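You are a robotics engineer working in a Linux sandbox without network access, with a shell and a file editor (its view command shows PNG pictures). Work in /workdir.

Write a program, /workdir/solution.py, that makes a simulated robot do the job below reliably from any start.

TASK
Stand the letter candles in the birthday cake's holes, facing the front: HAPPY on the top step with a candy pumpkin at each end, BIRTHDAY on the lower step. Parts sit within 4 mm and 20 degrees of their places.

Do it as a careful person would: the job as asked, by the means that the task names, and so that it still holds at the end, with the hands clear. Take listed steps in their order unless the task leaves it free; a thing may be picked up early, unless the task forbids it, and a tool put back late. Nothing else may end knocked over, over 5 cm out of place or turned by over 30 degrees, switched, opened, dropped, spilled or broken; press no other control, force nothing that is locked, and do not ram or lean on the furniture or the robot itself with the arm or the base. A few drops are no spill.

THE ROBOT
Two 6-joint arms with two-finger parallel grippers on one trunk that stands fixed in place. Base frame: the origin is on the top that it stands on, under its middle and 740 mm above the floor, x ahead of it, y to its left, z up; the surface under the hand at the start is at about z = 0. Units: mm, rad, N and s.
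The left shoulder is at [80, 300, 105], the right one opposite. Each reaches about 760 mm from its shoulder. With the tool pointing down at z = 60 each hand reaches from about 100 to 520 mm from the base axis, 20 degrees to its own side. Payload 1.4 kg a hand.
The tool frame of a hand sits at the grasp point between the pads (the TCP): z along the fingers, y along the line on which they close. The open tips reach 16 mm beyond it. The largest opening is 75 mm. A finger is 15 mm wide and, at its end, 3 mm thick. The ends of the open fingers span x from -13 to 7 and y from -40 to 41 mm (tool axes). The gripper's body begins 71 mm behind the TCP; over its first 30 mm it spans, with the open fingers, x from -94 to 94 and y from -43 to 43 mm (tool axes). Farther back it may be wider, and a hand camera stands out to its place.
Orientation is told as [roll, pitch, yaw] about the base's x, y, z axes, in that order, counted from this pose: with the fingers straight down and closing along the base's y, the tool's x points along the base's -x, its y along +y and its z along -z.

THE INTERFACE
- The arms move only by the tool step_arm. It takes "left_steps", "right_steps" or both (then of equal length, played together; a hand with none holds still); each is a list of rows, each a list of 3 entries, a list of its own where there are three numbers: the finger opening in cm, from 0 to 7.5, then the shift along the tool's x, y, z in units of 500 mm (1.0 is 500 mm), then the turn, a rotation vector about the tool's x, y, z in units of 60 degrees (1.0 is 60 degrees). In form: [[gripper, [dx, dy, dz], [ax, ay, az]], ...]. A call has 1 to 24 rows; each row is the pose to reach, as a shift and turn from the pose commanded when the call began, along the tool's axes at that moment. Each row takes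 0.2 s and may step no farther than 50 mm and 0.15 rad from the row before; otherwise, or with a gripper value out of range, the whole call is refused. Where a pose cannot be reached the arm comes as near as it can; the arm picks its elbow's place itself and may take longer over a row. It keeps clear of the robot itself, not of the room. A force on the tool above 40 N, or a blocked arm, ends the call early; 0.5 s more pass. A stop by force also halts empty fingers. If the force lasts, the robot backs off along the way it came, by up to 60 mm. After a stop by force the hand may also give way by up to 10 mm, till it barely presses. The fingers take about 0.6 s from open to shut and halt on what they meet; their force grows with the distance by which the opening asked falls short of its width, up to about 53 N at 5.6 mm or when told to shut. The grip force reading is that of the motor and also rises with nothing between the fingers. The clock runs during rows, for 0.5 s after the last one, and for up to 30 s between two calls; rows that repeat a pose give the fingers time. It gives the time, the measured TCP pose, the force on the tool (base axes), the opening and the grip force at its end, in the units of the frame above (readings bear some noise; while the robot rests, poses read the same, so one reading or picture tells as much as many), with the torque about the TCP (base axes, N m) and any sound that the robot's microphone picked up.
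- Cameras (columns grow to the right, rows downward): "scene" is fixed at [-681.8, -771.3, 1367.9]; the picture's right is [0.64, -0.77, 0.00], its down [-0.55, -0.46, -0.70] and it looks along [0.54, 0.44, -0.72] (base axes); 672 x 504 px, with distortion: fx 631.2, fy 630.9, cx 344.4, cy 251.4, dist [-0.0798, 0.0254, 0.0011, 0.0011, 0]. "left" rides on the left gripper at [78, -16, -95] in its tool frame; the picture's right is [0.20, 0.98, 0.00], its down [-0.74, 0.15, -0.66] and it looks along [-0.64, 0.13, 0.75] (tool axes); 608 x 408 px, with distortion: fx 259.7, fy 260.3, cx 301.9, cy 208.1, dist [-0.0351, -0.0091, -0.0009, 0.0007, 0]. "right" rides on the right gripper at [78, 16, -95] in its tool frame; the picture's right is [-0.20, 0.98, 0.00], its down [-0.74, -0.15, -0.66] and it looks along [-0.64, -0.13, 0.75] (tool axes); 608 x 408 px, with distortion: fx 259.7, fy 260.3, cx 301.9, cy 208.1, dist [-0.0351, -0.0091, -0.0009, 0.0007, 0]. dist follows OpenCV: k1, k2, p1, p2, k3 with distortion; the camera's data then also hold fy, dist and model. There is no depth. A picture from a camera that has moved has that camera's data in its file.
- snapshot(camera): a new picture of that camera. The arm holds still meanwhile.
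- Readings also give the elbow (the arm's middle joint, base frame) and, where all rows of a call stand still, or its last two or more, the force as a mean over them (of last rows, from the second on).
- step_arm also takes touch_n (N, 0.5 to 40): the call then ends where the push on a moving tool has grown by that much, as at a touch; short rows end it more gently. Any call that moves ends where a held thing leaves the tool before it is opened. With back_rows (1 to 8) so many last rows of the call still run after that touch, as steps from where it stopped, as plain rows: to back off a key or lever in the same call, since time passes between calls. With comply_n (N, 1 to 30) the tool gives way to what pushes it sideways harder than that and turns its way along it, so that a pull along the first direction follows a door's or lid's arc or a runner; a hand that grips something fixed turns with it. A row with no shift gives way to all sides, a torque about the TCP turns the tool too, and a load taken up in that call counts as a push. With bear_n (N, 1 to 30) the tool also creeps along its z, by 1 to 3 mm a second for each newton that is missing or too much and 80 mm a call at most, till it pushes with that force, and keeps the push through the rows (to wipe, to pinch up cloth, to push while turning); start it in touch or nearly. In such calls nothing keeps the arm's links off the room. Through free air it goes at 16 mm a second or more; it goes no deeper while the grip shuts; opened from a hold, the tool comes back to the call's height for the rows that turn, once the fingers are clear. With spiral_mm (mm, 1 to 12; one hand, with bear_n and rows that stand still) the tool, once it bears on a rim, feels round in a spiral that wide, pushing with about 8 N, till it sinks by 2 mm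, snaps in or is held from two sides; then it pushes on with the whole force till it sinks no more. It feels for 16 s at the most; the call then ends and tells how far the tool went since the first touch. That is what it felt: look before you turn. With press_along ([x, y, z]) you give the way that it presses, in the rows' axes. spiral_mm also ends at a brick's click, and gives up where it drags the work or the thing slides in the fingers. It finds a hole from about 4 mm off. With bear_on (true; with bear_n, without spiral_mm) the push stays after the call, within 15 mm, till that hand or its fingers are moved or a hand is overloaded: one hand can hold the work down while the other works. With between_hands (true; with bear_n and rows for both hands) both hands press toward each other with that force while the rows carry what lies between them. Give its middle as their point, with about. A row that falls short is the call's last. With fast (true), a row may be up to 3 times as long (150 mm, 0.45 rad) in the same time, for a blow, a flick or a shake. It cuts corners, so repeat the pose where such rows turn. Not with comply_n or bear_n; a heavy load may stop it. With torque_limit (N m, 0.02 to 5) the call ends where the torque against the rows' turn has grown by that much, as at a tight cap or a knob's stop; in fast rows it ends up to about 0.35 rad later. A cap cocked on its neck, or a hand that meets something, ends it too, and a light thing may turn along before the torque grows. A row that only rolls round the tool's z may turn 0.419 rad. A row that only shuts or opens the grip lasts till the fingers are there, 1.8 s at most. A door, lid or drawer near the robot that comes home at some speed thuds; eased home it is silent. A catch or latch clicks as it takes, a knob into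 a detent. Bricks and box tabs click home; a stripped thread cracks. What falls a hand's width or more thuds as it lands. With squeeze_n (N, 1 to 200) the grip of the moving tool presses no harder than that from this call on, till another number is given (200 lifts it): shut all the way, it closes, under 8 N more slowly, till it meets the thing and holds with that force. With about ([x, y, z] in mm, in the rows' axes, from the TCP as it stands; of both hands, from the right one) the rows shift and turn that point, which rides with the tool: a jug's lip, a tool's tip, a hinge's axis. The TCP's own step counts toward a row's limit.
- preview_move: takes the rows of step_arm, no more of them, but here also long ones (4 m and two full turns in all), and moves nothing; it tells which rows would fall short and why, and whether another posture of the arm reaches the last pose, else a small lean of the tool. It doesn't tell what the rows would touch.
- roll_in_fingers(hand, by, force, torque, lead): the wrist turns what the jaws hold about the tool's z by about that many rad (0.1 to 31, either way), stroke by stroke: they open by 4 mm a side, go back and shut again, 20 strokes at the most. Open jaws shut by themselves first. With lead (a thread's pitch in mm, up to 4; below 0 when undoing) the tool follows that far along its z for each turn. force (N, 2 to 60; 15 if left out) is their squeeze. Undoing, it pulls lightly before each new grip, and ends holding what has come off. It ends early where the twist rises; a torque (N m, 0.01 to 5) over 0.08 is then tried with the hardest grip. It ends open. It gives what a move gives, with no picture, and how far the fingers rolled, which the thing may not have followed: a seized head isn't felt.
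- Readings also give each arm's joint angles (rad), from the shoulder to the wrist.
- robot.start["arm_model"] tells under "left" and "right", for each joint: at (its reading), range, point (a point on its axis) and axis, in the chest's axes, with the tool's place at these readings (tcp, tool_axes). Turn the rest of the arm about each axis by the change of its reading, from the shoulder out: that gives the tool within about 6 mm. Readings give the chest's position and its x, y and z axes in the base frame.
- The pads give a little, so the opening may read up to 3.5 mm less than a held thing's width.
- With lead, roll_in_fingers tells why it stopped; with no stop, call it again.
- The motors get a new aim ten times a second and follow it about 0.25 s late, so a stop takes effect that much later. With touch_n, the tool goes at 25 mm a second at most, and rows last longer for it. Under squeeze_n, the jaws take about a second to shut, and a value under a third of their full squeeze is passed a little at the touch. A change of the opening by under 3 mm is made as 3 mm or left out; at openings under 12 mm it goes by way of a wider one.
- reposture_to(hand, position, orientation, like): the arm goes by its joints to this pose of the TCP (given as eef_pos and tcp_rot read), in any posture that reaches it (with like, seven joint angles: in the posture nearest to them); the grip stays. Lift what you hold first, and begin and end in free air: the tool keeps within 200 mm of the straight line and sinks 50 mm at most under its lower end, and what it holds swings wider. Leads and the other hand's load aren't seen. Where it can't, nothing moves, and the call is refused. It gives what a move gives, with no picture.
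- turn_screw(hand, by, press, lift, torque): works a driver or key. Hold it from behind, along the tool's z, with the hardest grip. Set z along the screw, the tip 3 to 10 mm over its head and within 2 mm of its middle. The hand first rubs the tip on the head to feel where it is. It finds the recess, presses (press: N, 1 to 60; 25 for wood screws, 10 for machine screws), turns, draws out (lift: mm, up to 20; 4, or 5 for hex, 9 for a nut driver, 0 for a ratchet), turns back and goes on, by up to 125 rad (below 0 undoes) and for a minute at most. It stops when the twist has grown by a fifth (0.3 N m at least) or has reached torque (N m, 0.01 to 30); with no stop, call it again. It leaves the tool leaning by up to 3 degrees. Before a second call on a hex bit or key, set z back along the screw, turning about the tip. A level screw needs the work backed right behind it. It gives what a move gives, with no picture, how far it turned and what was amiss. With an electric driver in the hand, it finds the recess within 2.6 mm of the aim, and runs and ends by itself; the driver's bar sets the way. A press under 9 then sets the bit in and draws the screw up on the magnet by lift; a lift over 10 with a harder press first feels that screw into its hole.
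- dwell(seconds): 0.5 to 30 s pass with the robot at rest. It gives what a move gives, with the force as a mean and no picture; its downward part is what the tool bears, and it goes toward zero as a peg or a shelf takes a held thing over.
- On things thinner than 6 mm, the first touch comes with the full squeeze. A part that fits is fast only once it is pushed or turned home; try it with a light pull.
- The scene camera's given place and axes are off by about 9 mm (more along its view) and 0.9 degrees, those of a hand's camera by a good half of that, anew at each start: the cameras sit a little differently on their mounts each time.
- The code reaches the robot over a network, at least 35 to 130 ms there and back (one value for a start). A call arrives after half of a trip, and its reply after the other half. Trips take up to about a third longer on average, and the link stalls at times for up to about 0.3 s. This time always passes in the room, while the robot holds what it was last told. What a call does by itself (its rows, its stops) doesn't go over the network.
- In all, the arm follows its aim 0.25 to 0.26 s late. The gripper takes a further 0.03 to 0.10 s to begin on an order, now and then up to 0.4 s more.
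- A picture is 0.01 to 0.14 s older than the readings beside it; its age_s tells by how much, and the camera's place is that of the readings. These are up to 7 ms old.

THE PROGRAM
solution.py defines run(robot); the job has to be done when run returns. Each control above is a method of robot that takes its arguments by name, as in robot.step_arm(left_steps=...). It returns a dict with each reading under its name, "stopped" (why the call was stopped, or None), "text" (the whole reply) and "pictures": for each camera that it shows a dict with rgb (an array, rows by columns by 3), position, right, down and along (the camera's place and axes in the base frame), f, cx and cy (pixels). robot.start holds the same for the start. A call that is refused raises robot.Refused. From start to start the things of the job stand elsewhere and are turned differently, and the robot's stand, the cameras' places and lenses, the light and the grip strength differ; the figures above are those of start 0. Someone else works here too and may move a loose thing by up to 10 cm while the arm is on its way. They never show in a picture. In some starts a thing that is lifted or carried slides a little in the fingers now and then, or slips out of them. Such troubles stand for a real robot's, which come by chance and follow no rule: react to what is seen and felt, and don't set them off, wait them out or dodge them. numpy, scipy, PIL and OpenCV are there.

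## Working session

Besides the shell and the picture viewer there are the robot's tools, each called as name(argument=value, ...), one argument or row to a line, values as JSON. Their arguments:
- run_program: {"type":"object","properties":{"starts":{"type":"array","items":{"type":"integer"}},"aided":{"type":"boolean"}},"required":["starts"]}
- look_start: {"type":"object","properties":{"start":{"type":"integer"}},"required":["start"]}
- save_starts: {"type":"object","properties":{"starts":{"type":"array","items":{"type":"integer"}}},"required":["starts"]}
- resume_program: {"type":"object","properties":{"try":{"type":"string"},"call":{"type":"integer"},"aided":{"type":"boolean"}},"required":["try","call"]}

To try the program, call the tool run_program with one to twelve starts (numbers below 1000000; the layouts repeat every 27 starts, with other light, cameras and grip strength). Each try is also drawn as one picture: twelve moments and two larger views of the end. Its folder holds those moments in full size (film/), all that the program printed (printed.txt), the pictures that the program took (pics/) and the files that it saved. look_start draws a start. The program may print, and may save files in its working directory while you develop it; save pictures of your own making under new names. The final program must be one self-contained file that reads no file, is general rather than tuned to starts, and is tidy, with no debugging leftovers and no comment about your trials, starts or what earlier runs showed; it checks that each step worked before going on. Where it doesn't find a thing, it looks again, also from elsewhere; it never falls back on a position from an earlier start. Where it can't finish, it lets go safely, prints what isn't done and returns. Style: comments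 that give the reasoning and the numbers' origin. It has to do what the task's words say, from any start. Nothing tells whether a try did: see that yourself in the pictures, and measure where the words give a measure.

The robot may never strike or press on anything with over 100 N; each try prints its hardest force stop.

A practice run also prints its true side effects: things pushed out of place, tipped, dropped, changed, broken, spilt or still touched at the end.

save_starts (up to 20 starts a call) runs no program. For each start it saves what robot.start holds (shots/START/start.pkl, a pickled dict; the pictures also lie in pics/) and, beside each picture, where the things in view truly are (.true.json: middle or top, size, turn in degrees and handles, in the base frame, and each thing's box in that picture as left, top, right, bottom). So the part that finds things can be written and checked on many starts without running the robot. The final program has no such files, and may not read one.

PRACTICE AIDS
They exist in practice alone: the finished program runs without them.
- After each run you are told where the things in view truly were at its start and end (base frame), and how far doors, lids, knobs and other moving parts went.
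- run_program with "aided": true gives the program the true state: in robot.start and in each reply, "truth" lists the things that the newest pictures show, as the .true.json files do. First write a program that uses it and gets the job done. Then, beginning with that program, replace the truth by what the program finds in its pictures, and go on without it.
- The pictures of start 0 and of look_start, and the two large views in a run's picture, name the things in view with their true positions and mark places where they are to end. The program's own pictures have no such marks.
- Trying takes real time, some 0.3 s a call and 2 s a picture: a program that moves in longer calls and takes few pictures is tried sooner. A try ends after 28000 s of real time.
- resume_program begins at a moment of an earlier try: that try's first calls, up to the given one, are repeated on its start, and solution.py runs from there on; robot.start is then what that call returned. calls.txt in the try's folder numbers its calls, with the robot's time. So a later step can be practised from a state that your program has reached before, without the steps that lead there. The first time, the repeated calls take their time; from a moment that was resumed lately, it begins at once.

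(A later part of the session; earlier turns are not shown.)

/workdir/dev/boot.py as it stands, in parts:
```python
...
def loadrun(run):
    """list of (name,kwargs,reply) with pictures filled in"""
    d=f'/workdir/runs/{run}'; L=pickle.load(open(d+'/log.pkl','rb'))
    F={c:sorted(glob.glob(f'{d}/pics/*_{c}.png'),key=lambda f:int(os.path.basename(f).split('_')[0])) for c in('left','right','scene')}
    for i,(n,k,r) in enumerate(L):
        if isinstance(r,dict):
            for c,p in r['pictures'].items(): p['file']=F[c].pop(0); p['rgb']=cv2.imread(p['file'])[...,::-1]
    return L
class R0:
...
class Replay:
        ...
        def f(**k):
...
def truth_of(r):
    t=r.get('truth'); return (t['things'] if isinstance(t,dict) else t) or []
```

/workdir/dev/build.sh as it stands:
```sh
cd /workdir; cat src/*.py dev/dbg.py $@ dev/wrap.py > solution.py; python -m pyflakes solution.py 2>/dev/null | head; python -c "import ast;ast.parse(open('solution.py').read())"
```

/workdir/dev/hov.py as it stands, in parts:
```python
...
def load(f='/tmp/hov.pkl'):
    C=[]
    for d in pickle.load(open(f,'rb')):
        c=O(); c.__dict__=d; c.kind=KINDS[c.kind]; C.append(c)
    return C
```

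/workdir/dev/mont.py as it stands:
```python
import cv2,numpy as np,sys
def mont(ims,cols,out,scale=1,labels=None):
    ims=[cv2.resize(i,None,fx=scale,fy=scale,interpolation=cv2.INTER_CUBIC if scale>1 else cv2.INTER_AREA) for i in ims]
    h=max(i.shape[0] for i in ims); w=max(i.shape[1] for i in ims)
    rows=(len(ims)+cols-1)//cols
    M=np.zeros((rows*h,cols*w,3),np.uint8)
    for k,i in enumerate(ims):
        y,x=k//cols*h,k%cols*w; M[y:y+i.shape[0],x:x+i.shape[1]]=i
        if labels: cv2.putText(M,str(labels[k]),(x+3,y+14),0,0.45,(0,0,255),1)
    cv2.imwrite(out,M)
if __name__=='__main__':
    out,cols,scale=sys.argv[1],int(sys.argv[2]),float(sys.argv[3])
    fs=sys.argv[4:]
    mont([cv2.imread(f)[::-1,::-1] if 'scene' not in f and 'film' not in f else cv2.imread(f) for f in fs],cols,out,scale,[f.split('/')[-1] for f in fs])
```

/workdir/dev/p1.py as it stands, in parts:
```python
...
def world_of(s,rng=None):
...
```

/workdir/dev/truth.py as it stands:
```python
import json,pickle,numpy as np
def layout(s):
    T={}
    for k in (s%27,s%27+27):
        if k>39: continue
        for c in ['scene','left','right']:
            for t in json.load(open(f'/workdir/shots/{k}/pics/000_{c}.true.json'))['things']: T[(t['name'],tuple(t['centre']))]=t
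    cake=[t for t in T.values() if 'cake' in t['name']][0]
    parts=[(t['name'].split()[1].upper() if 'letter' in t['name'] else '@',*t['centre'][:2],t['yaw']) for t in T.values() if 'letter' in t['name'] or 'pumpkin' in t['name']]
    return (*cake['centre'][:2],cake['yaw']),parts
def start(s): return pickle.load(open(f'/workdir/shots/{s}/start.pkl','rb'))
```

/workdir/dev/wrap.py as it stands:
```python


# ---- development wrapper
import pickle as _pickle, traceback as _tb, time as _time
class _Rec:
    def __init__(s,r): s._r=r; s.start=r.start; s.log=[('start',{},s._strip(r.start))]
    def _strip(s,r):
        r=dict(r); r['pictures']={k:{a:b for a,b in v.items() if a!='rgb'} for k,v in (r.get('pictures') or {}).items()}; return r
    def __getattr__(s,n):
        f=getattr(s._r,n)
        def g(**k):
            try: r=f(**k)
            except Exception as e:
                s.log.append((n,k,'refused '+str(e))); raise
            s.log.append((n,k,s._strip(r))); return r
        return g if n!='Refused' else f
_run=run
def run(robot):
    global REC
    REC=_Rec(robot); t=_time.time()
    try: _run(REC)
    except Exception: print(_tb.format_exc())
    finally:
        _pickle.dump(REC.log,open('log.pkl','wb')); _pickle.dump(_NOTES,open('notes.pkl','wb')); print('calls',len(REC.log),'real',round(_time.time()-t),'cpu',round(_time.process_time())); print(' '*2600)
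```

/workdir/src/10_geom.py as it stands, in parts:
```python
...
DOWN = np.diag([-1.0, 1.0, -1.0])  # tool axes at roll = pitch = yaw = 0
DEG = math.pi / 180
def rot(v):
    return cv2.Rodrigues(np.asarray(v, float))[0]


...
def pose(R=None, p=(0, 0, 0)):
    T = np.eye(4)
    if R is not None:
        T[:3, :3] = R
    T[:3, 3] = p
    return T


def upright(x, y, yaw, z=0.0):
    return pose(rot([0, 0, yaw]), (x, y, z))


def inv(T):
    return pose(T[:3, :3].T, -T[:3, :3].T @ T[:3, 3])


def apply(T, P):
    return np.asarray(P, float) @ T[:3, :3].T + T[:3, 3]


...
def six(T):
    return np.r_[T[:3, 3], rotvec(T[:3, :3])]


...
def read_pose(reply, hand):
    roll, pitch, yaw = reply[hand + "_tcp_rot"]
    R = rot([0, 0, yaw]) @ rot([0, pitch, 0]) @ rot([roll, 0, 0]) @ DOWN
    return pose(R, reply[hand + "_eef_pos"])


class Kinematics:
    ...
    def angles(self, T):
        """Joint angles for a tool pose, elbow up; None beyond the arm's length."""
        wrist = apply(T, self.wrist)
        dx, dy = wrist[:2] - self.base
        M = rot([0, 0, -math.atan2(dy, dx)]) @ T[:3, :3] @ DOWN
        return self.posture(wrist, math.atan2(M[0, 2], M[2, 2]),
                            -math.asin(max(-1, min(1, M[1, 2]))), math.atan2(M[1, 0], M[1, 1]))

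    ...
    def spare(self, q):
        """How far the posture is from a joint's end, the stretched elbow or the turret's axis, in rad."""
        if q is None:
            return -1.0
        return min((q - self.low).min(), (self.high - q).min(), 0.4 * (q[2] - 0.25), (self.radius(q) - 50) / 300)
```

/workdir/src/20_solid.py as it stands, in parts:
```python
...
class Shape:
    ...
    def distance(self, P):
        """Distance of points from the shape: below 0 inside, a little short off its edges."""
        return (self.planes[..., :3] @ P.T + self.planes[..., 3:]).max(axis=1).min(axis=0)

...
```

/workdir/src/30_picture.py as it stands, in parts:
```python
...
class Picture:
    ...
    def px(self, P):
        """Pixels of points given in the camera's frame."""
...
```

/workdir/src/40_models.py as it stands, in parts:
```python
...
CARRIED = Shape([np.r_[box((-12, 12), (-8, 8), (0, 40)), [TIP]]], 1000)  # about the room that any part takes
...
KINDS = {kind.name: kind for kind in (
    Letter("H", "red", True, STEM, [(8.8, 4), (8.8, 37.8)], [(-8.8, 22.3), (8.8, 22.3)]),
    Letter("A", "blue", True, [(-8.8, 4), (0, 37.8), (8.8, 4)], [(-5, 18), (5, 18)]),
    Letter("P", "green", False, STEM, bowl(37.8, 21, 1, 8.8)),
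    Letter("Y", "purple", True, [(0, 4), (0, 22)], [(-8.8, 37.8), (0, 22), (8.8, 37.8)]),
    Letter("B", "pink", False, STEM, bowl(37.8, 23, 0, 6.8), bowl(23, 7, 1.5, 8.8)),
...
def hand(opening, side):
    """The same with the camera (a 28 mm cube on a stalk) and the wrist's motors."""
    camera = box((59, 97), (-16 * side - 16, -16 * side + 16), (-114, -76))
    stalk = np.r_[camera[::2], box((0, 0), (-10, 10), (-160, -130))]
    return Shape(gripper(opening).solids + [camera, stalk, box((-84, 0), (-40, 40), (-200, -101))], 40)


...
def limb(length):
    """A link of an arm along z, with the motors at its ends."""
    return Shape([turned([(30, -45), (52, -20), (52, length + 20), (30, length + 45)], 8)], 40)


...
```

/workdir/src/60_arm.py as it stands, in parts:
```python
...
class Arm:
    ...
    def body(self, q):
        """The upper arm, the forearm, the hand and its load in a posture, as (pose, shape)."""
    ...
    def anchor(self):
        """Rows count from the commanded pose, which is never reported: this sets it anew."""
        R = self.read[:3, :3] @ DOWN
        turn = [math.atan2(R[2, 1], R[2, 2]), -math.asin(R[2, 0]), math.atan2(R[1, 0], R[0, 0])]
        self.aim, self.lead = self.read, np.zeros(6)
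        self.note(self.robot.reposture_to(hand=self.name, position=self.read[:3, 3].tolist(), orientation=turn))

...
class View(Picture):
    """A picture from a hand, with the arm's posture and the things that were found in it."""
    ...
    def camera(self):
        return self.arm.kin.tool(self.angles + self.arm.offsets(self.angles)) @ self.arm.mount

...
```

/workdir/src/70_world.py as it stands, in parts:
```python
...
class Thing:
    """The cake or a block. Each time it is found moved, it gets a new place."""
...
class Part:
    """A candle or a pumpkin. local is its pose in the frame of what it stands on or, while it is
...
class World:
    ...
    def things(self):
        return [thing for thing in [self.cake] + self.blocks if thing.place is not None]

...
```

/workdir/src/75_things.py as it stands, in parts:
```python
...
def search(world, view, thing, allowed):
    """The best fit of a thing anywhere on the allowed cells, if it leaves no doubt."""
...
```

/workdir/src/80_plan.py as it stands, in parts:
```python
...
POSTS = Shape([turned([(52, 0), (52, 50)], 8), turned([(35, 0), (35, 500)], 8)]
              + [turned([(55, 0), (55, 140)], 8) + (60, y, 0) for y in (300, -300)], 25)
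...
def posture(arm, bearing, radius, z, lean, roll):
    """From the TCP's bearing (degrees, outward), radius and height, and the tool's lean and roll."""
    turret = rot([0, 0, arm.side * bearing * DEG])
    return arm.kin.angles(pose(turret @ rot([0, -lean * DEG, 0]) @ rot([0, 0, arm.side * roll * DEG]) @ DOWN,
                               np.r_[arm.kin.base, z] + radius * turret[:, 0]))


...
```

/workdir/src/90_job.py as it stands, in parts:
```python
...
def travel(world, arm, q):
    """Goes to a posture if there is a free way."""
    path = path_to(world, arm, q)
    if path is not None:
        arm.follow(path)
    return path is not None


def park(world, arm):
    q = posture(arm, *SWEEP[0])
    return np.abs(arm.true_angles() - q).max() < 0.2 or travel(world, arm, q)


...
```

View /workdir/view/a.png

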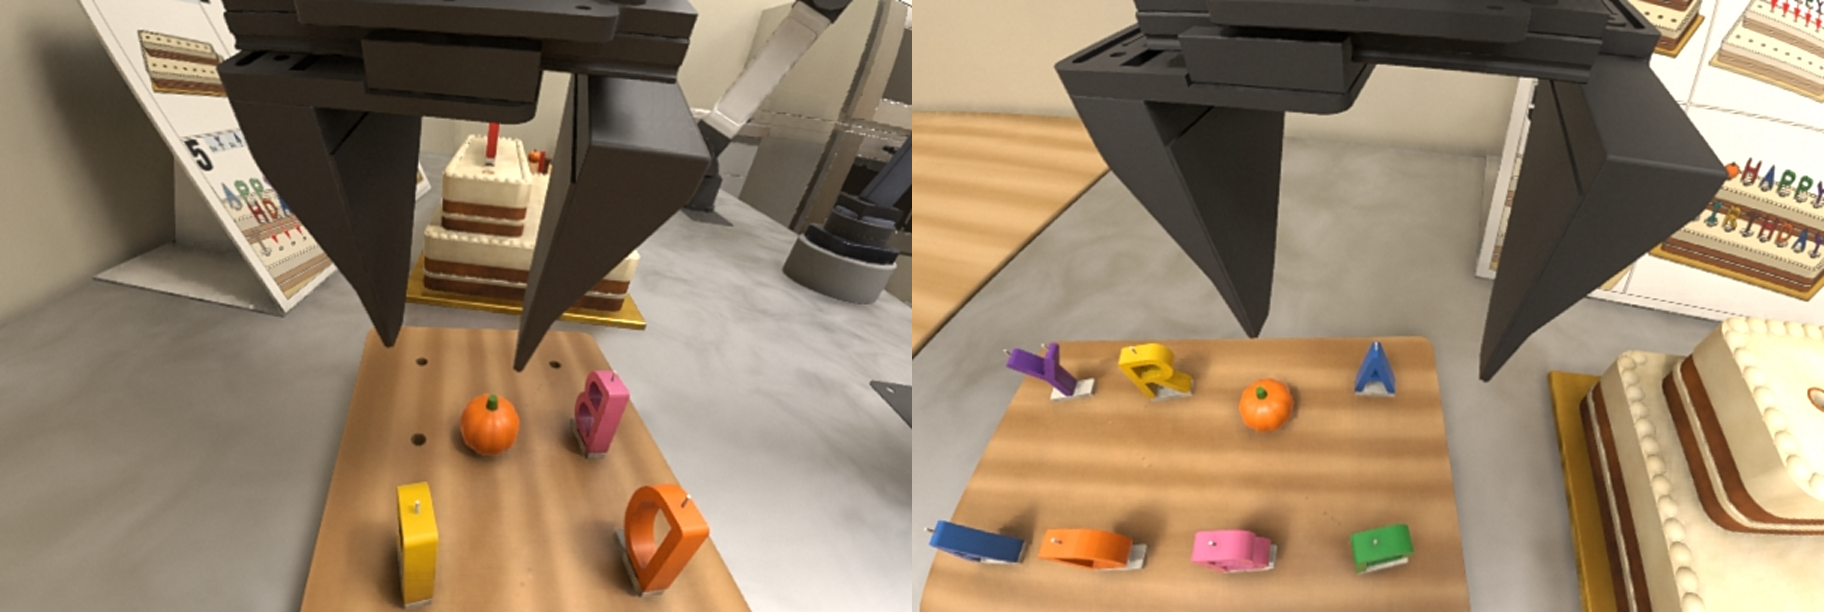

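```bash
cd /workdir; cat > dev/x_probe.py <<'E'
def run(robot):
    import pickle
    world = World([Arm(robot, name) for name in ("left", "right")])
    L,R=world.arms; out=[]; rng=np.random.default_rng(1)
    for a in world.arms:
        a.anchor(); a.opening=0; park(world,a)
    def probe(tag,arm,poses):
        steps=[six(inv(arm.aim)@T) for T in poses]
        rows=[[min(arm.opening/10,7.5),(x[:3]/500).tolist(),(x[3:]/(60*DEG)).tolist()] for x in steps]
        try: r=robot.preview_move(**{arm.name+'_steps':rows})
        except Exception as e: print('refused',str(e)[:200]); return
        if len(out)<3: print(r['text'][-900:], list(r))
        out.append((tag,arm.name,poses,arm.other.read,r['text'],arm.opening))
    def orient(bearing): return rot([0,0,bearing])@rot([0,0,rng.uniform(-1.9,1.9)])@DOWN@rot([0,-rng.uniform(0,0.6),0])
    # own base
    travel(world,R,posture(R,0,330,200,5,0))
    for k in range(400):
        if len(out)>=60: break
        b=rng.uniform(-0.8,1.0); Rm=orient(b); z=rng.choice([45,60,90,130,200]); u=np.array([math.cos(b),math.sin(b),0])
        P=[pose(Rm,np.r_[R.kin.base,z]+r*u) for r in np.linspace(300,70,24)]
        if min(R.spare(T) for T in P[:12])>0.03: probe('base',R,P)
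    # pole
    travel(world,R,posture(R,-45,380,200,5,0)); n=len(out)
    for k in range(400):
        if len(out)>=n+50: break
        y=rng.uniform(-80,60); Rm=orient(1.2); z=rng.choice([90,130,200])
        P=[pose(Rm,(x,y,z)) for x in np.linspace(280,50,24)]
        if min(R.spare(T) for T in P[:16])>0.03: probe('pole',R,P)
    # other arm
    for stand in ((-55,230,200,5,0),(-45,330,200,20,90),(-45,330,200,35,-90)):
        travel(world,R,posture(R,-15,330,200,5,0)); travel(world,L,posture(L,*stand)); n=len(out)
        for k in range(600):
            if len(out)>=n+40: break
            b=rng.uniform(-2.3,-0.6); Rm=orient(0.8); u=np.array([math.cos(b),math.sin(b),0]); c=L.read[:3,3]+(0,0,rng.uniform(-90,40))
            P=[pose(Rm,c+r*u) for r in np.linspace(300,70,24)]
            if min(R.spare(T) for T in P[:20])>0.03: probe('arm',R,P)
    pickle.dump(out,open('probe.pkl','wb')); print(len(out))
E
sh dev/build.sh dev/x_probe.py
```

```text
(no output)
```

run_program(
  starts=[0],
)

```text
start 0: the program ran to its end; ended at 13 s after 6 calls; force stops 0; side effects: none; picture: runs/016_start0/film.png
truly, at the start (base frame, mm): birthday cake middle [266.0, -16.0, 52.0], turned -91.0 degrees; candy pumpkin middle [357.0, 258.0, 31.0], turned -82.0 degrees; letter h candle middle [287.0, -302.0, 37.0], turned -109.0 degrees; letter a candle middle [275.0, 369.0, 37.0], turned -86.0 degrees; letter p candle middle [357.0, -370.0, 37.0], turned -104.0 degrees; letter p candle middle [278.0, 201.0, 37.0], turned -79.0 degrees; letter y candle middle [375.0, -260.0, 37.0], turned -93.0 degrees; candy pumpkin middle [268.0, -412.0, 31.0], turned -109.0 degrees; letter b candle middle [277.0, 257.0, 37.0], turned -86.0 degrees; letter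 i candle middle [347.0, -426.0, 37.0], turned -104.0 degrees; letter r candle middle [356.0, 314.0, 37.0], turned -79.0 degrees; letter h candle middle [366.0, -315.0, 37.0], turned -109.0 degrees; letter d candle middle [276.0, 313.0, 37.0], turned -86.0 degrees; letter a candle middle [358.0, 202.0, 37.0], turned -93.0 degrees; letter y candle middle [355.0, 370.0, 37.0], turned -79.0 degrees; candle block middle [316.0, 286.0, 14.0], turned -89.0 degrees
truly, at the end (base frame, mm): birthday cake middle [266.0, -16.0, 52.0], turned -91.0 degrees; candy pumpkin middle [357.0, 258.0, 31.0], turned -82.0 degrees; letter h candle middle [287.0, -302.0, 37.0], turned -109.0 degrees; letter a candle middle [275.0, 369.0, 37.0], turned -86.0 degrees; letter p candle middle [357.0, -370.0, 37.0], turned -104.0 degrees; letter p candle middle [278.0, 201.0, 37.0], turned -79.0 degrees; letter y candle middle [375.0, -260.0, 37.0], turned -93.0 degrees; candy pumpkin middle [268.0, -412.0, 31.0], turned -109.0 degrees; letter b candle middle [277.0, 257.0, 37.0], turned -86.0 degrees; letter i candle middle [347.0, -426.0, 37.0], turned -104.0 degrees; letter r candle middle [356.0, 314.0, 37.0], turned -79.0 degrees; letter t candle middle [297.0, -246.0, 37.0], turned -93.0 degrees; letter h candle middle [366.0, -315.0, 37.0], turned -109.0 degrees; letter d candle middle [276.0, 313.0, 37.0], turned -86.0 degrees; letter a candle middle [358.0, 202.0, 37.0], turned -93.0 degrees; letter y candle middle [355.0, 370.0, 37.0], turned -79.0 degrees
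```

```bash
cd /workdir; grep -v '^ *$' runs/016_start0/printed.txt | cut -c1-300 | tail -30
```

```text
Traceback (most recent call last):
  File "solution.py", line 1700, in run
    try: _run(REC)
         ~~~~^^^^^
  File "solution.py", line 1658, in run
    travel(world,R,posture(R,0,330,200,5,0))
    ~~~~~~^^^^^^^^^^^^^^^^^^^^^^^^^^^^^^^^^^
  File "solution.py", line 1404, in travel
    arm.follow(path)
    ~~~~~~~~~~^^^^^^
  File "solution.py", line 734, in follow
    self.send(rows[1:] + poses[-1:], rest=2)
    ~~~~~~~~~^^^^^^^^^^^^^^^^^^^^^^^^^^^^^^^
  File "solution.py", line 723, in send
    raise Blocked(f"the {self.name} arm was stopped: {reply['stopped'] or 'out of reach'}")
<run_path>.Blocked: the right arm was stopped: out of reach
calls 7 real 12 cpu 2
```

```bash
cd /workdir; sed -i 's/posture(R,0,330,200,5,0)/posture(R,0,330,190,22,0)/; s/posture(R,-45,380,200,5,0)/posture(R,-45,380,190,22,0)/; s/posture(R,-15,330,200,5,0)/posture(R,-15,330,190,22,0)/; s/(-55,230,200,5,0),(-45,330,200,20,90)/(-55,230,190,20,0),(-45,330,190,25,90)/' dev/x_probe.py; sh dev/build.sh dev/x_probe.py
```

```text
(no output)
```

run_program(
  starts=[0],
  aided=true,
)

```text
start 0: the program ran to its end; ended at 67 s after 243 calls; force stops 0; side effects: none; picture: runs/017_start0/film.png
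truly, at the start (base frame, mm): birthday cake middle [266.0, -16.0, 52.0], turned -91.0 degrees; candy pumpkin middle [357.0, 258.0, 31.0], turned -82.0 degrees; letter h candle middle [287.0, -302.0, 37.0], turned -109.0 degrees; letter a candle middle [275.0, 369.0, 37.0], turned -86.0 degrees; letter p candle middle [357.0, -370.0, 37.0], turned -104.0 degrees; letter p candle middle [278.0, 201.0, 37.0], turned -79.0 degrees; letter y candle middle [375.0, -260.0, 37.0], turned -93.0 degrees; candy pumpkin middle [268.0, -412.0, 31.0], turned -109.0 degrees; letter b candle middle [277.0, 257.0, 37.0], turned -86.0 degrees; letter i candle middle [347.0, -426.0, 37.0], turned -104.0 degrees; letter r candle middle [356.0, 314.0, 37.0], turned -79.0 degrees; letter h candle middle [366.0, -315.0, 37.0], turned -109.0 degrees; letter d candle middle [276.0, 313.0, 37.0], turned -86.0 degrees; letter a candle middle [358.0, 202.0, 37.0], turned -93.0 degrees; letter y candle middle [355.0, 370.0, 37.0], turned -79.0 degrees; candle block middle [316.0, 286.0, 14.0], turned -89.0 degrees
truly, at the end (base frame, mm): birthday cake middle [266.0, -16.0, 52.0], turned -91.0 degrees; candy pumpkin middle [357.0, 258.0, 31.0], turned -82.0 degrees; letter h candle middle [287.0, -302.0, 37.0], turned -109.0 degrees; letter a candle middle [275.0, 369.0, 37.0], turned -86.0 degrees; letter p candle middle [357.0, -370.0, 37.0], turned -104.0 degrees; letter p candle middle [278.0, 201.0, 37.0], turned -79.0 degrees; letter y candle middle [375.0, -260.0, 37.0], turned -93.0 degrees; candy pumpkin middle [268.0, -412.0, 31.0], turned -109.0 degrees; letter b candle middle [277.0, 257.0, 37.0], turned -86.0 degrees; letter i candle middle [347.0, -426.0, 37.0], turned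 -104.0 degrees; letter r candle middle [356.0, 314.0, 37.0], turned -79.0 degrees; letter t candle middle [297.0, -246.0, 37.0], turned -93.0 degrees; letter h candle middle [366.0, -315.0, 37.0], turned -109.0 degrees; letter d candle middle [276.0, 313.0, 37.0], turned -86.0 degrees; letter a candle middle [358.0, 202.0, 37.0], turned -93.0 degrees; letter y candle middle [355.0, 370.0, 37.0], turned -79.0 degrees
```

```bash
cd /workdir; grep -v '^ *$' runs/017_start0/printed.txt | cut -c1-700 | tail -30
```

```text
right hand would fall short: row 22, 23, 24 (row 22: joint 4 at its end (1 is at the shoulder); short by 5.0 mm and 0.0 rad; no clear posture reaches the last pose from here; it does with the tool turned by [0.087, -0.489, 0.175] rad about the base axes) ['stopped', 'text', 'right hand would fall short', 'truth', 'pictures']
right hand would fall short: row 24 (row 24: joint 4 at its end (1 is at the shoulder); short by 8.0 mm and 0.0 rad; no clear posture reaches the last pose from here; it does with the tool turned by [0.227, 0.087, 0.087] rad about the base axes) ['stopped', 'text', 'right hand would fall short', 'truth', 'pictures']
right hand would fall short: row 19, 20, 21, 22, 23, 24 (row 19: the arm would meet the robot's body; short by 13.0 mm and 0.0 rad; no clear posture reaches the last pose from here; it does with the tool turned by [-0.175, 0.489, -0.035] rad about the base axes) ['stopped', 'text', 'right hand would fall short', 'truth', 'pictures']
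230
calls 244 real 127 cpu 5
```

```bash
cd /workdir/dev; export OMP_NUM_THREADS=1; cat > pr.py <<'E'
from p1 import *
import re,collections
out=pickle.load(open('/workdir/runs/017_start0/probe.pkl','rb'))
w=world_of(0); L,R=w.arms; L.opening=R.opening=0
S=collections.defaultdict(list); why=collections.Counter()
for tag,name,poses,other,text,op in out:
    m=re.search(r'row (\d+): ([^;]*); short by ([\d.]+) mm',text)
    why[tag,m[2][:40] if m else None]+=1
    if m and 'meet' in m[2] and int(m[1])>1: S[tag,m[2]].append((poses[int(m[1])-1],poses[int(m[1])-2],float(m[3]),other))
if __name__=='__main__':
  print(why)
  def gap(A,B): return min(min(a.distance(apply(inv(Ta)@Tb,b.points)).min(),b.distance(apply(inv(Tb)@Ta,a.points)).min()) for Ta,a in A for Tb,b in B)
  for key,rows in S.items():
    print(key); o=[]
    for T,T0,short,other in rows:
        q=R.kin.angles(T)
        if q is None: continue
        B=R.body(q)
        if key[0]=='arm':
            A=L.body(L.kin.angles(other)); o.append(f'{gap(A[2:],B[2:]):.0f}/{gap(A,B):.0f}')
        else:
            c=R.kin.base if key[0]=='base' else np.zeros(2); P=apply(T,B[2][1].points)
            o.append(f'{gap([(np.eye(4),POSTS)],B[2:]):.0f}(r{np.linalg.norm(T[:2,3]-c):.0f},w{np.linalg.norm(apply(T,R.kin.wrist)[:2]-c):.0f},z{T[2,3]:.0f},s{short:.0f})')
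    print(' '.join(o))
E
python pr.py
```

```text
Counter({('arm', 'the arm would meet the other arm'): 74, ('base', "the arm would meet the robot's body"): 43, ('arm', None): 42, ('pole', None): 40, ('base', 'joint 4 at its end (1 is at the shoulder'): 12, ('pole', "the arm would meet the robot's body"): 9, ('base', 'joint 4, 6 at its end (1 is at the shoul'): 3, ('base', None): 2, ('arm', "the arm would meet the robot's body"): 2, ('arm', 'joint 4 at its end (1 is at the shoulder'): 2, ('pole', 'joint 4 at its end (1 is at the shoulder'): 1})
('base', "the arm would meet the robot's body")
-12(r120,w150,z60,s13) -6(r80,w65,z90,s12) -1(r140,w84,z130,s12) -7(r90,w92,z60,s8) -0(r110,w102,z45,s6) -10(r150,w115,z90,s5) -7(r80,w64,z90,s13) -3(r70,w90,z90,s12) 6(r100,w119,z45,s7) 2(r100,w101,z60,s6) -4(r70,w76,z90,s12) 3(r110,w101,z60,s5) 6(r120,w73,z130,s12) 8(r110,w105,z45,s4) -5(r110,w91,z45,s5) 9(r70,w111,z130,s5) 2(r100,w101,z60,s4) -3(r110,w97,z45,s9) -12(r150,w118,z90,s13) 16(r80,w104,z130,s6) -7(r150,w127,z45,s12) 10(r120,w82,z130,s6) 0(r100,w107,z45,s12) 7(r210,w158,z60,s4) -3(r80,w75,z90,s10) -7(r150,w172,z60,s10) 0(r100,w107,z45,s9) -1(r160,w189,z45,s10) 1(r100,w101,z60,s4) -15(r90,w47,z90,s4) -11(r90,w95,z60,s5) -2(r110,w90,z60,s8) -4(r80,w74,z90,s9) -7(r90,w90,z60,s4) -12(r140,w171,z60,s7) -1(r130,w98,z60,s5) 0(r100,w99,z45,s10) 9(r70,w108,z130,s5) -5(r100,w89,z90,s5) 12(r110,w108,z45,s5) 2(r80,w92,z90,s4) 1(r100,w111,z45,s11) 3(r190,w138,z60,s6)
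('pole', "the arm would meet the robot's body")
-16(r98,w117,z130,s5) -28(r98,w61,z90,s4) -25(r151,w97,z90,s6) -19(r100,w104,z130,s4) -30(r120,w85,z130,s11) -28(r112,w58,z130,s4) -28(r76,w72,z90,s4) -26(r67,w84,z130,s10) -23(r85,w62,z90,s5)
('arm', 'the arm would meet the other arm')
-7/-7 9/9 14/14 -17/-17 12/12 28/28 18/18 2/2 4/4 1/1 -11/-11 8/8 -5/-5 33/33 10/10 1/1 -17/-17 -6/-6 3/3 26/26 -7/-7 3/3 -5/-5 9/9 19/19 24/24 19/17 7/7 33/33 8/8 2/2 36/30 1/1 -13/-13 37/37 18/18 12/12 43/42 15/15 0/0 -4/-4 22/22 -22/-22 4/4 -15/-15 -20/-20 -1/-1 18/18 -8/-8 -10/-10 13/13 -9/-9 21/21 -7/-7 -7/-7 -8/-8 -4/-4 -8/-8 -12/-12 -7/-7 -24/-24 -11/-11 22/22 1/1 -11/-11 34/34 -9/-9 -16/-16 36/36 -12/-12 -14/-14 11/11 -14/-14 -7/-7
```

```bash
cd /workdir/dev; export OMP_NUM_THREADS=1; cat > pr2.py <<'E'
from pr import *
from scipy.optimize import least_squares
rows=S['arm','the arm would meet the other arm']
def mid(T,T0,short):
    d=T0[:3,3]-T[:3,3]; return pose(p=d/np.linalg.norm(d)*min(max(short-3,1),10))@T
data=[(mid(T,T0,s),o) for T,T0,s,o in rows]
def pts(x): return np.array(x).reshape(-1,4)
def res(x):
    X=pts(x); out=[]
    for T,O in data:
        A=apply(T,X[:,:3]); B=apply(O,X[:,:3]*(1,-1,1))
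        out.append((np.linalg.norm(A[:,None]-B,axis=2)-X[:,3][:,None]-X[:,3]).min())
    return np.r_[out,0.03*(x-x0)]
for x0 in ([0,0,0,40, -20,0,-50,60,-40,0,-100,60,-44,0,-166,50,78,16,-95,40],[0,0,0,50, 0,0,-50,70,0,0,-100,80,-44,0,-166,60]):
    x0=np.array(x0,float); r=least_squares(res,x0,loss='soft_l1',f_scale=3); print(pts(r.x).round(),np.percentile(r.fun[:len(data)],[0,10,50,90,100]).round())
def gap(A,B): return min(min(a.distance(apply(inv(Ta)@Tb,b.points)).min(),b.distance(apply(inv(Tb)@Ta,a.points)).min()) for Ta,a in A for Tb,b in B)
for s,i in((39,323),(37,601)):
    r=pickle.load(open(f'/workdir/runs/015_start{s}/log.pkl','rb'))[i][2]
    B=R.body(R.kin.angles(read_pose(r,'right'))); A=L.body(L.kin.angles(read_pose(r,'left')))
    print(s,gap(A,B),gap([(np.eye(4),POSTS)],B[2:]))
E
python pr2.py; grep -A2 "^parts" ../runs/015_start37/printed.txt ../runs/015_start39/printed.txt | cut -c1-200
```

```text
[[   2.   -8.   10.   13.]
 [ -47.   36.  -46.   13.]
 [ -80.   15.  -95.   32.]
 [ -61.  -11. -206.   75.]
 [ 105.   -6. -106.   41.]] [-31. -12.  -1.  18.  37.]
[[   8.   -1.   -2.   33.]
 [  39.   -6.  -26.   43.]
 [ 110.  -51. -153.   59.]
 [ -62.    2. -192.   75.]] [-32. -14.   0.  24.  40.]
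39 271.69497591994525 6.656616807372302
37 41.98245782864511 53.729996722701486
../runs/015_start37/printed.txt:parts A0/170 pumpkin1/90 R2/-178 Y3/-170 P4/-170 B5/-179 D6/180 A7/-178 I0/172 P1/177 H2/174 Y3/-170 pumpkin4/45 H6/171 T7/-176 places 3
../runs/015_start37/printed.txt-left [ 0.3 -0.3  0.4  2.4 -2.4 -5. ] [-3.6 -0.6  6.8] [-0.7  0.4  0.3  0.8 -0.1  0.8]
../runs/015_start37/printed.txt-right [-0.  -0.2  0.   2.2 -0.3  0.9] [-2.5 -6.1 11.6] [-0.6 -0.2  0.2  0.4  0.3  1. ]
--
../runs/015_start39/printed.txt:parts A0/173 pumpkin1/120 R2/-170 Y3/-170 P4/-171 B5/180 D6/-178 A7/-176 I0/175 P1/178 H2/174 Y3/-168 pumpkin4/60 H6/171 T7/-177 places 3
../runs/015_start39/printed.txt-left [ 3.8 -0.3 -0.6 -0.2 -2.6  4.8] [ 0.2 -1.2  6.4] [-0.4  0.1 -0.2  0.3  0.3  1.3]
../runs/015_start39/printed.txt-right [ 2.  -0.5 -0.3 -5.2  0.5  3.1] [1.8 0.7 7.8] [-0.  -0.6  0.1  0.2 -0.3 -1.6]
```

```bash
cd /workdir/dev; export OMP_NUM_THREADS=1; cat > pairs.py <<'E'
from boot import *
import boot
_L={}
def LR(run):
    if run not in _L: _L[run]=loadrun(run)
    return _L[run]
def pairs(run): return [dict(n,run=run) for n in pickle.load(open(f'/workdir/runs/{run}/notes.pkl','rb')) if n['what']=='pair']
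class PV(Picture):
    silhouette=View.silhouette
    def pose_of(s,t): return s.found[t].T if t in s.found else s.poses[t]
class Ob: pass
def rebuild(n):
    """world, own view, side view, part, thing for a noted pair"""
    L=LR(n['run']); w=World([Arm(R0(L[0][2]),h) for h in('left','right')])
    w.cake.place=n['places'][0]
    for p in n['places'][1:]: t=Thing(Block); t.place=p; t.inspected=True; w.blocks.append(t)
    w.parts=[Part(KINDS[k],w.things[i],l) for k,i,l in n['parts']]
    part=Part(KINDS[n['kind']],None,n['local']); w.parts.append(part); th=w.things[n['thing']]; out=[]
    for key in('own','side'):
        d=n[key]; v=PV(L[d['call']][2]['pictures'][d['arm']]); v.cast=d['cast']; v.camera=d['camera']; v.opening=d['opening']; v.call=d['call']
        v.arm=Ob(); v.arm.name=d['arm']; v.arm.mount=d['mount']; v.arm.held=part if key=='own' else None; v.arm.side=1 if d['arm']=='left' else -1
        shapes=[limb(264),limb(252),hand(0,-v.arm.side),CARRIED]; v.other_arm=list(zip(d['other'],shapes))
        v.poses=dict(zip(w.things,d['poses'])); v.found={}; v.expect=d['expect']
        if d['fit']: f=Ob(); f.T,f.spread=d['fit']; v.found[th]=f
        out.append(v)
    return w,*out,part,th
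def truth_rel(n,part):
    """true centre of the held part in the thing's frame, its tilt"""
    L=LR(n['run']); T=truth_of(L[n['side']['call']][2])+truth_of(L[n['own']['call']][2])
    if n['thing']: return None
    c=[t for t in T if 'cake' in t['name']]; nm='pumpkin' if part.kind is Pumpkin else f'letter {part.kind.name.lower()} '
    P=[t for t in T if nm in t['name']]
    if not c or not P: return None
    B=inv(upright(*c[0]['centre'][:2],c[0]['yaw']*DEG)); p=min(P,key=lambda p:np.linalg.norm(apply(B,p['centre'])[:2]-n['seat'][:2,3]))
    return apply(B,p['centre']),p['tilt']
def crop(v,P,half=45,k=4):
    u=v.px(P); up=v.px(P+v.camera[2,:3]*10)-u; ang=math.degrees(math.atan2(up[0],-up[1]))
    M=cv2.getRotationMatrix2D((float(u[0]),float(u[1])),ang,k); M[:,2]+=np.array([half*k,half*k])-u
    return cv2.warpAffine(v.rgb[...,::-1].astype(np.uint8),M,(2*half*k,2*half*k),flags=cv2.INTER_CUBIC),M
if __name__=='__main__':
    ims=[];lab=[]
    for a in sys.argv[1:]:
        run,sl=a.split(':',1)
        for n in eval(f'pairs(run)[{sl}]'):
            w,own,side,part,th=rebuild(n)
            X=inv(own.pose_of(th))@inv(own.arm.mount)@part.local; P=apply(side.pose_of(th)@X,[0,0,2])
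            ims.append(crop(side,P,42,3)[0]); lab.append(f"{run[-2:]}:{side.call} {n['kind'][:2]} {np.linalg.norm(P):.0f}")
    mont(ims,7,'/workdir/view/a.png',1,lab)
E
python pairs.py 015_start30:1::3 015_start37:1::3
```

```text
(no output)
```

View /workdir/view/a.png

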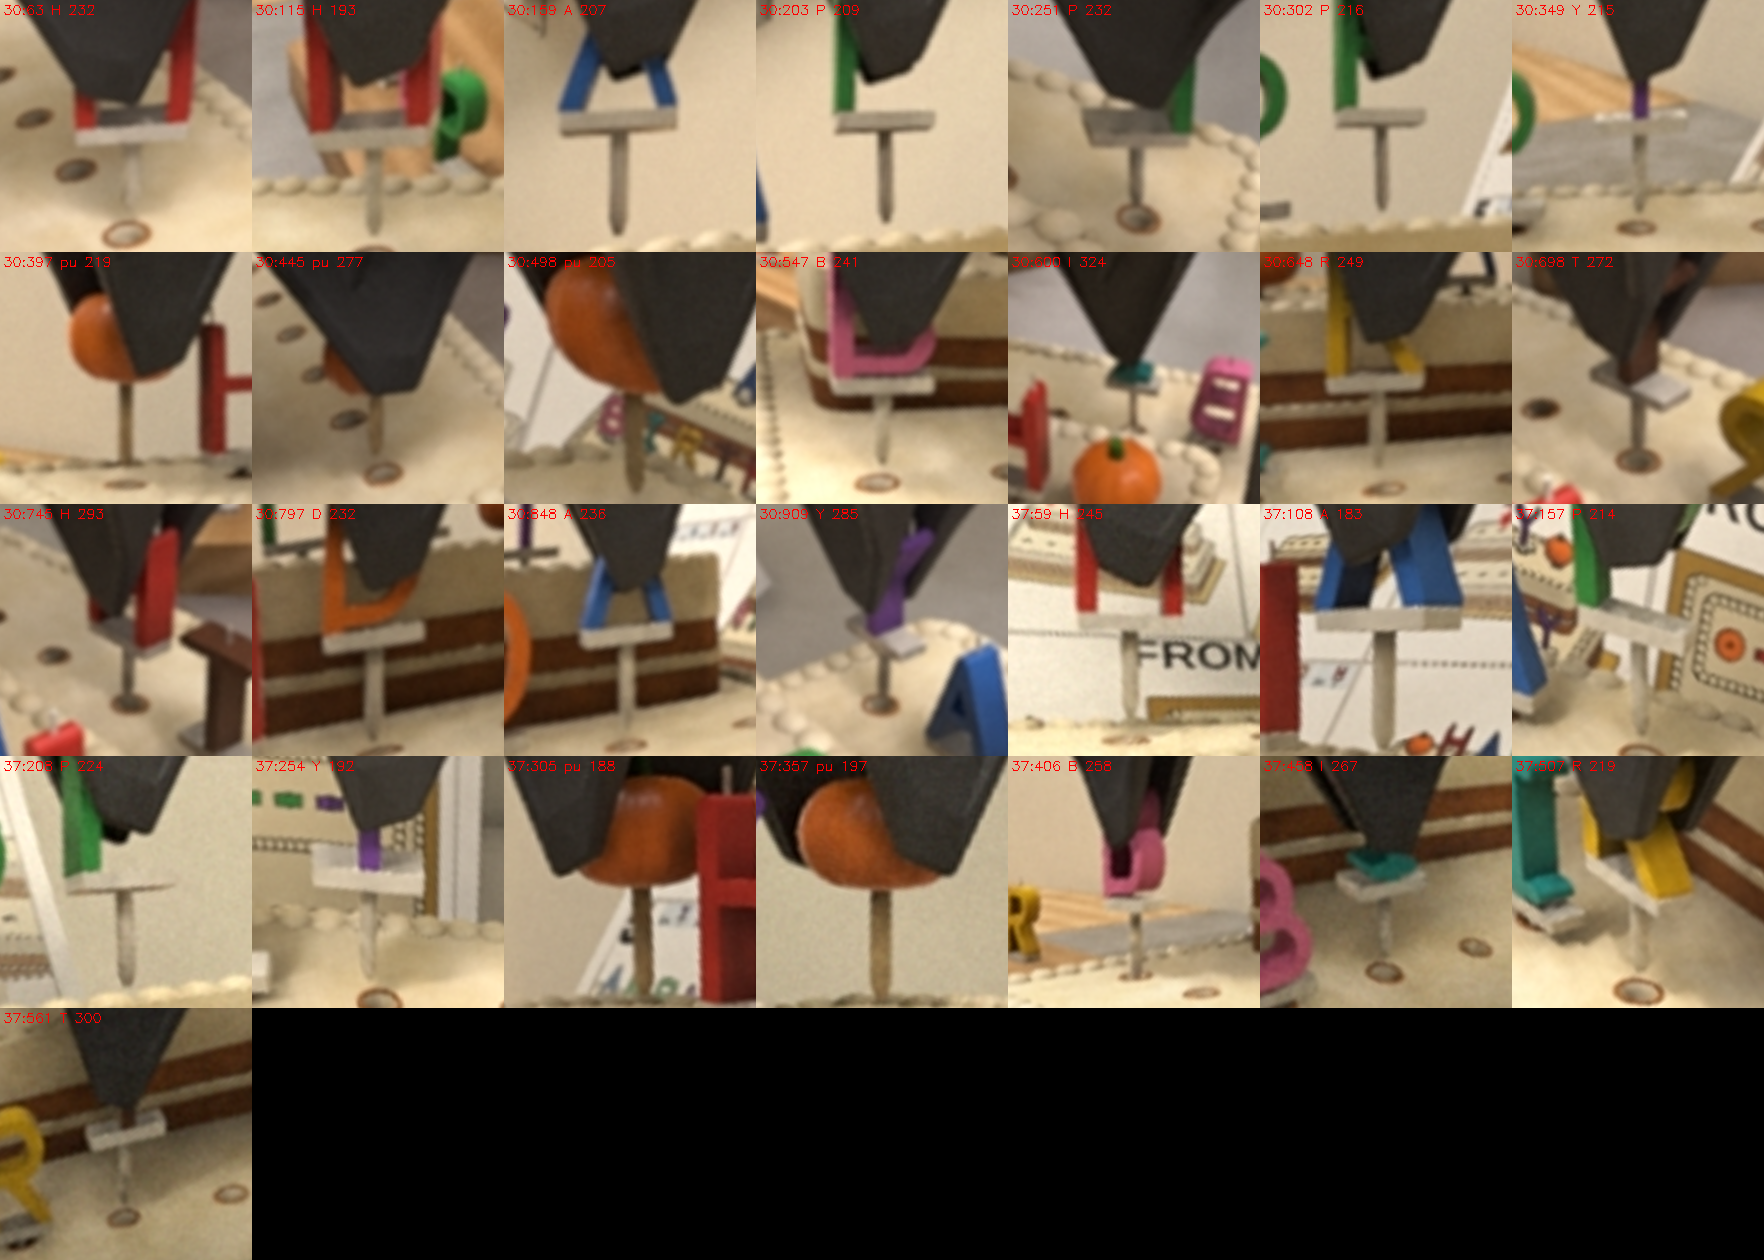

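```bash
cd /workdir/dev; export OMP_NUM_THREADS=1; cat > pd.py <<'E'
from pairs import *
def background(n):
    L=LR(n['run']); a=n['side']['arm']; i=n['side']['call']
    j=max(k for k in range(i) if L[k][0]=='step_arm' and a+'_steps' in L[k][1])
    return Picture(L[j+1][2]['pictures'][a])
if __name__=='__main__':
    ims=[];lab=[]
    for a in sys.argv[1:]:
        run,sl=a.split(':',1)
        for n in eval(f'pairs(run)[{sl}]'):
            w,own,side,part,th=rebuild(n); bg=background(n)
            X=inv(own.pose_of(th))@inv(own.arm.mount)@part.local; P=apply(side.pose_of(th)@X,[0,0,2])
            d=np.log(side.rgb+8)-np.log(bg.rgb+8); g=np.median(d,axis=(0,1)); d-=g
            sh=cv2.phaseCorrelate(side.rgb[...,1].copy(),bg.rgb[...,1].copy())[0]
            print(g.round(2),np.round(sh,2),end=';')
            side.rgb=np.clip(128+d*250,0,255)
            ims.append(crop(side,P,42,3)[0]); lab.append(f"{run[-2:]}:{side.call} {n['kind'][:2]} {np.linalg.norm(P):.0f}")
    mont(ims,7,'/workdir/view/a.png',1,lab)
E
python pd.py 015_start30:1::3 015_start37:1:30:3
```

```text
[0.11 0.11 0.11] [ 0.42 -0.78];[-0.06 -0.06 -0.06] [ 1.2  -0.42];[0.07 0.07 0.07] [ 0.34 -1.11];[0.02 0.02 0.02] [ 0.32 -1.18];[-0.09 -0.09 -0.09] [ 0.14 -0.2 ];[-0.04 -0.04 -0.04] [ 0.72 -1.08];[0. 0. 0.] [1.32 0.13];[-0.05 -0.05 -0.05] [-0.26 -0.42];[-0.06 -0.06 -0.06] [ 0.41 -0.2 ];[-0.11 -0.11 -0.11] [-0.44 -1.31];[0.05 0.05 0.05] [ 0.24 -0.45];[-0.02 -0.02 -0.02] [ 0.06 -0.16];[-0.03 -0.03 -0.03] [ 0.28 -0.61];[-0.05 -0.05 -0.05] [-0.03  0.76];[0.03 0.03 0.03] [-0.09  0.8 ];[-0.02 -0.02 -0.01] [ 1.05 -1.05];[0.01 0.01 0.01] [ 1.14 -1.05];[0.05 0.05 0.05] [ 0.52 -0.47];[0.05 0.05 0.05] [ 0.54 -0.57];[0.05 0.05 0.05] [ 0.84 -0.7 ];[0.01 0.01 0.01] [ 0.46 -0.42];[0.03 0.03 0.03] [ 0.73 -1.16];[0.09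 0.09 0.09] [-0.36 -0.41];[-0.12 -0.12 -0.12] [ 0.74 -1.24];[-0.02 -0.02 -0.02] [ 0.4  -0.77];[-0.03 -0.03 -0.03] [-0.43 -0.94];[-0.06 -0.06 -0.06] [ 0.49 -0.58];[0. 0. 0.] [ 0.32 -0.18];
```

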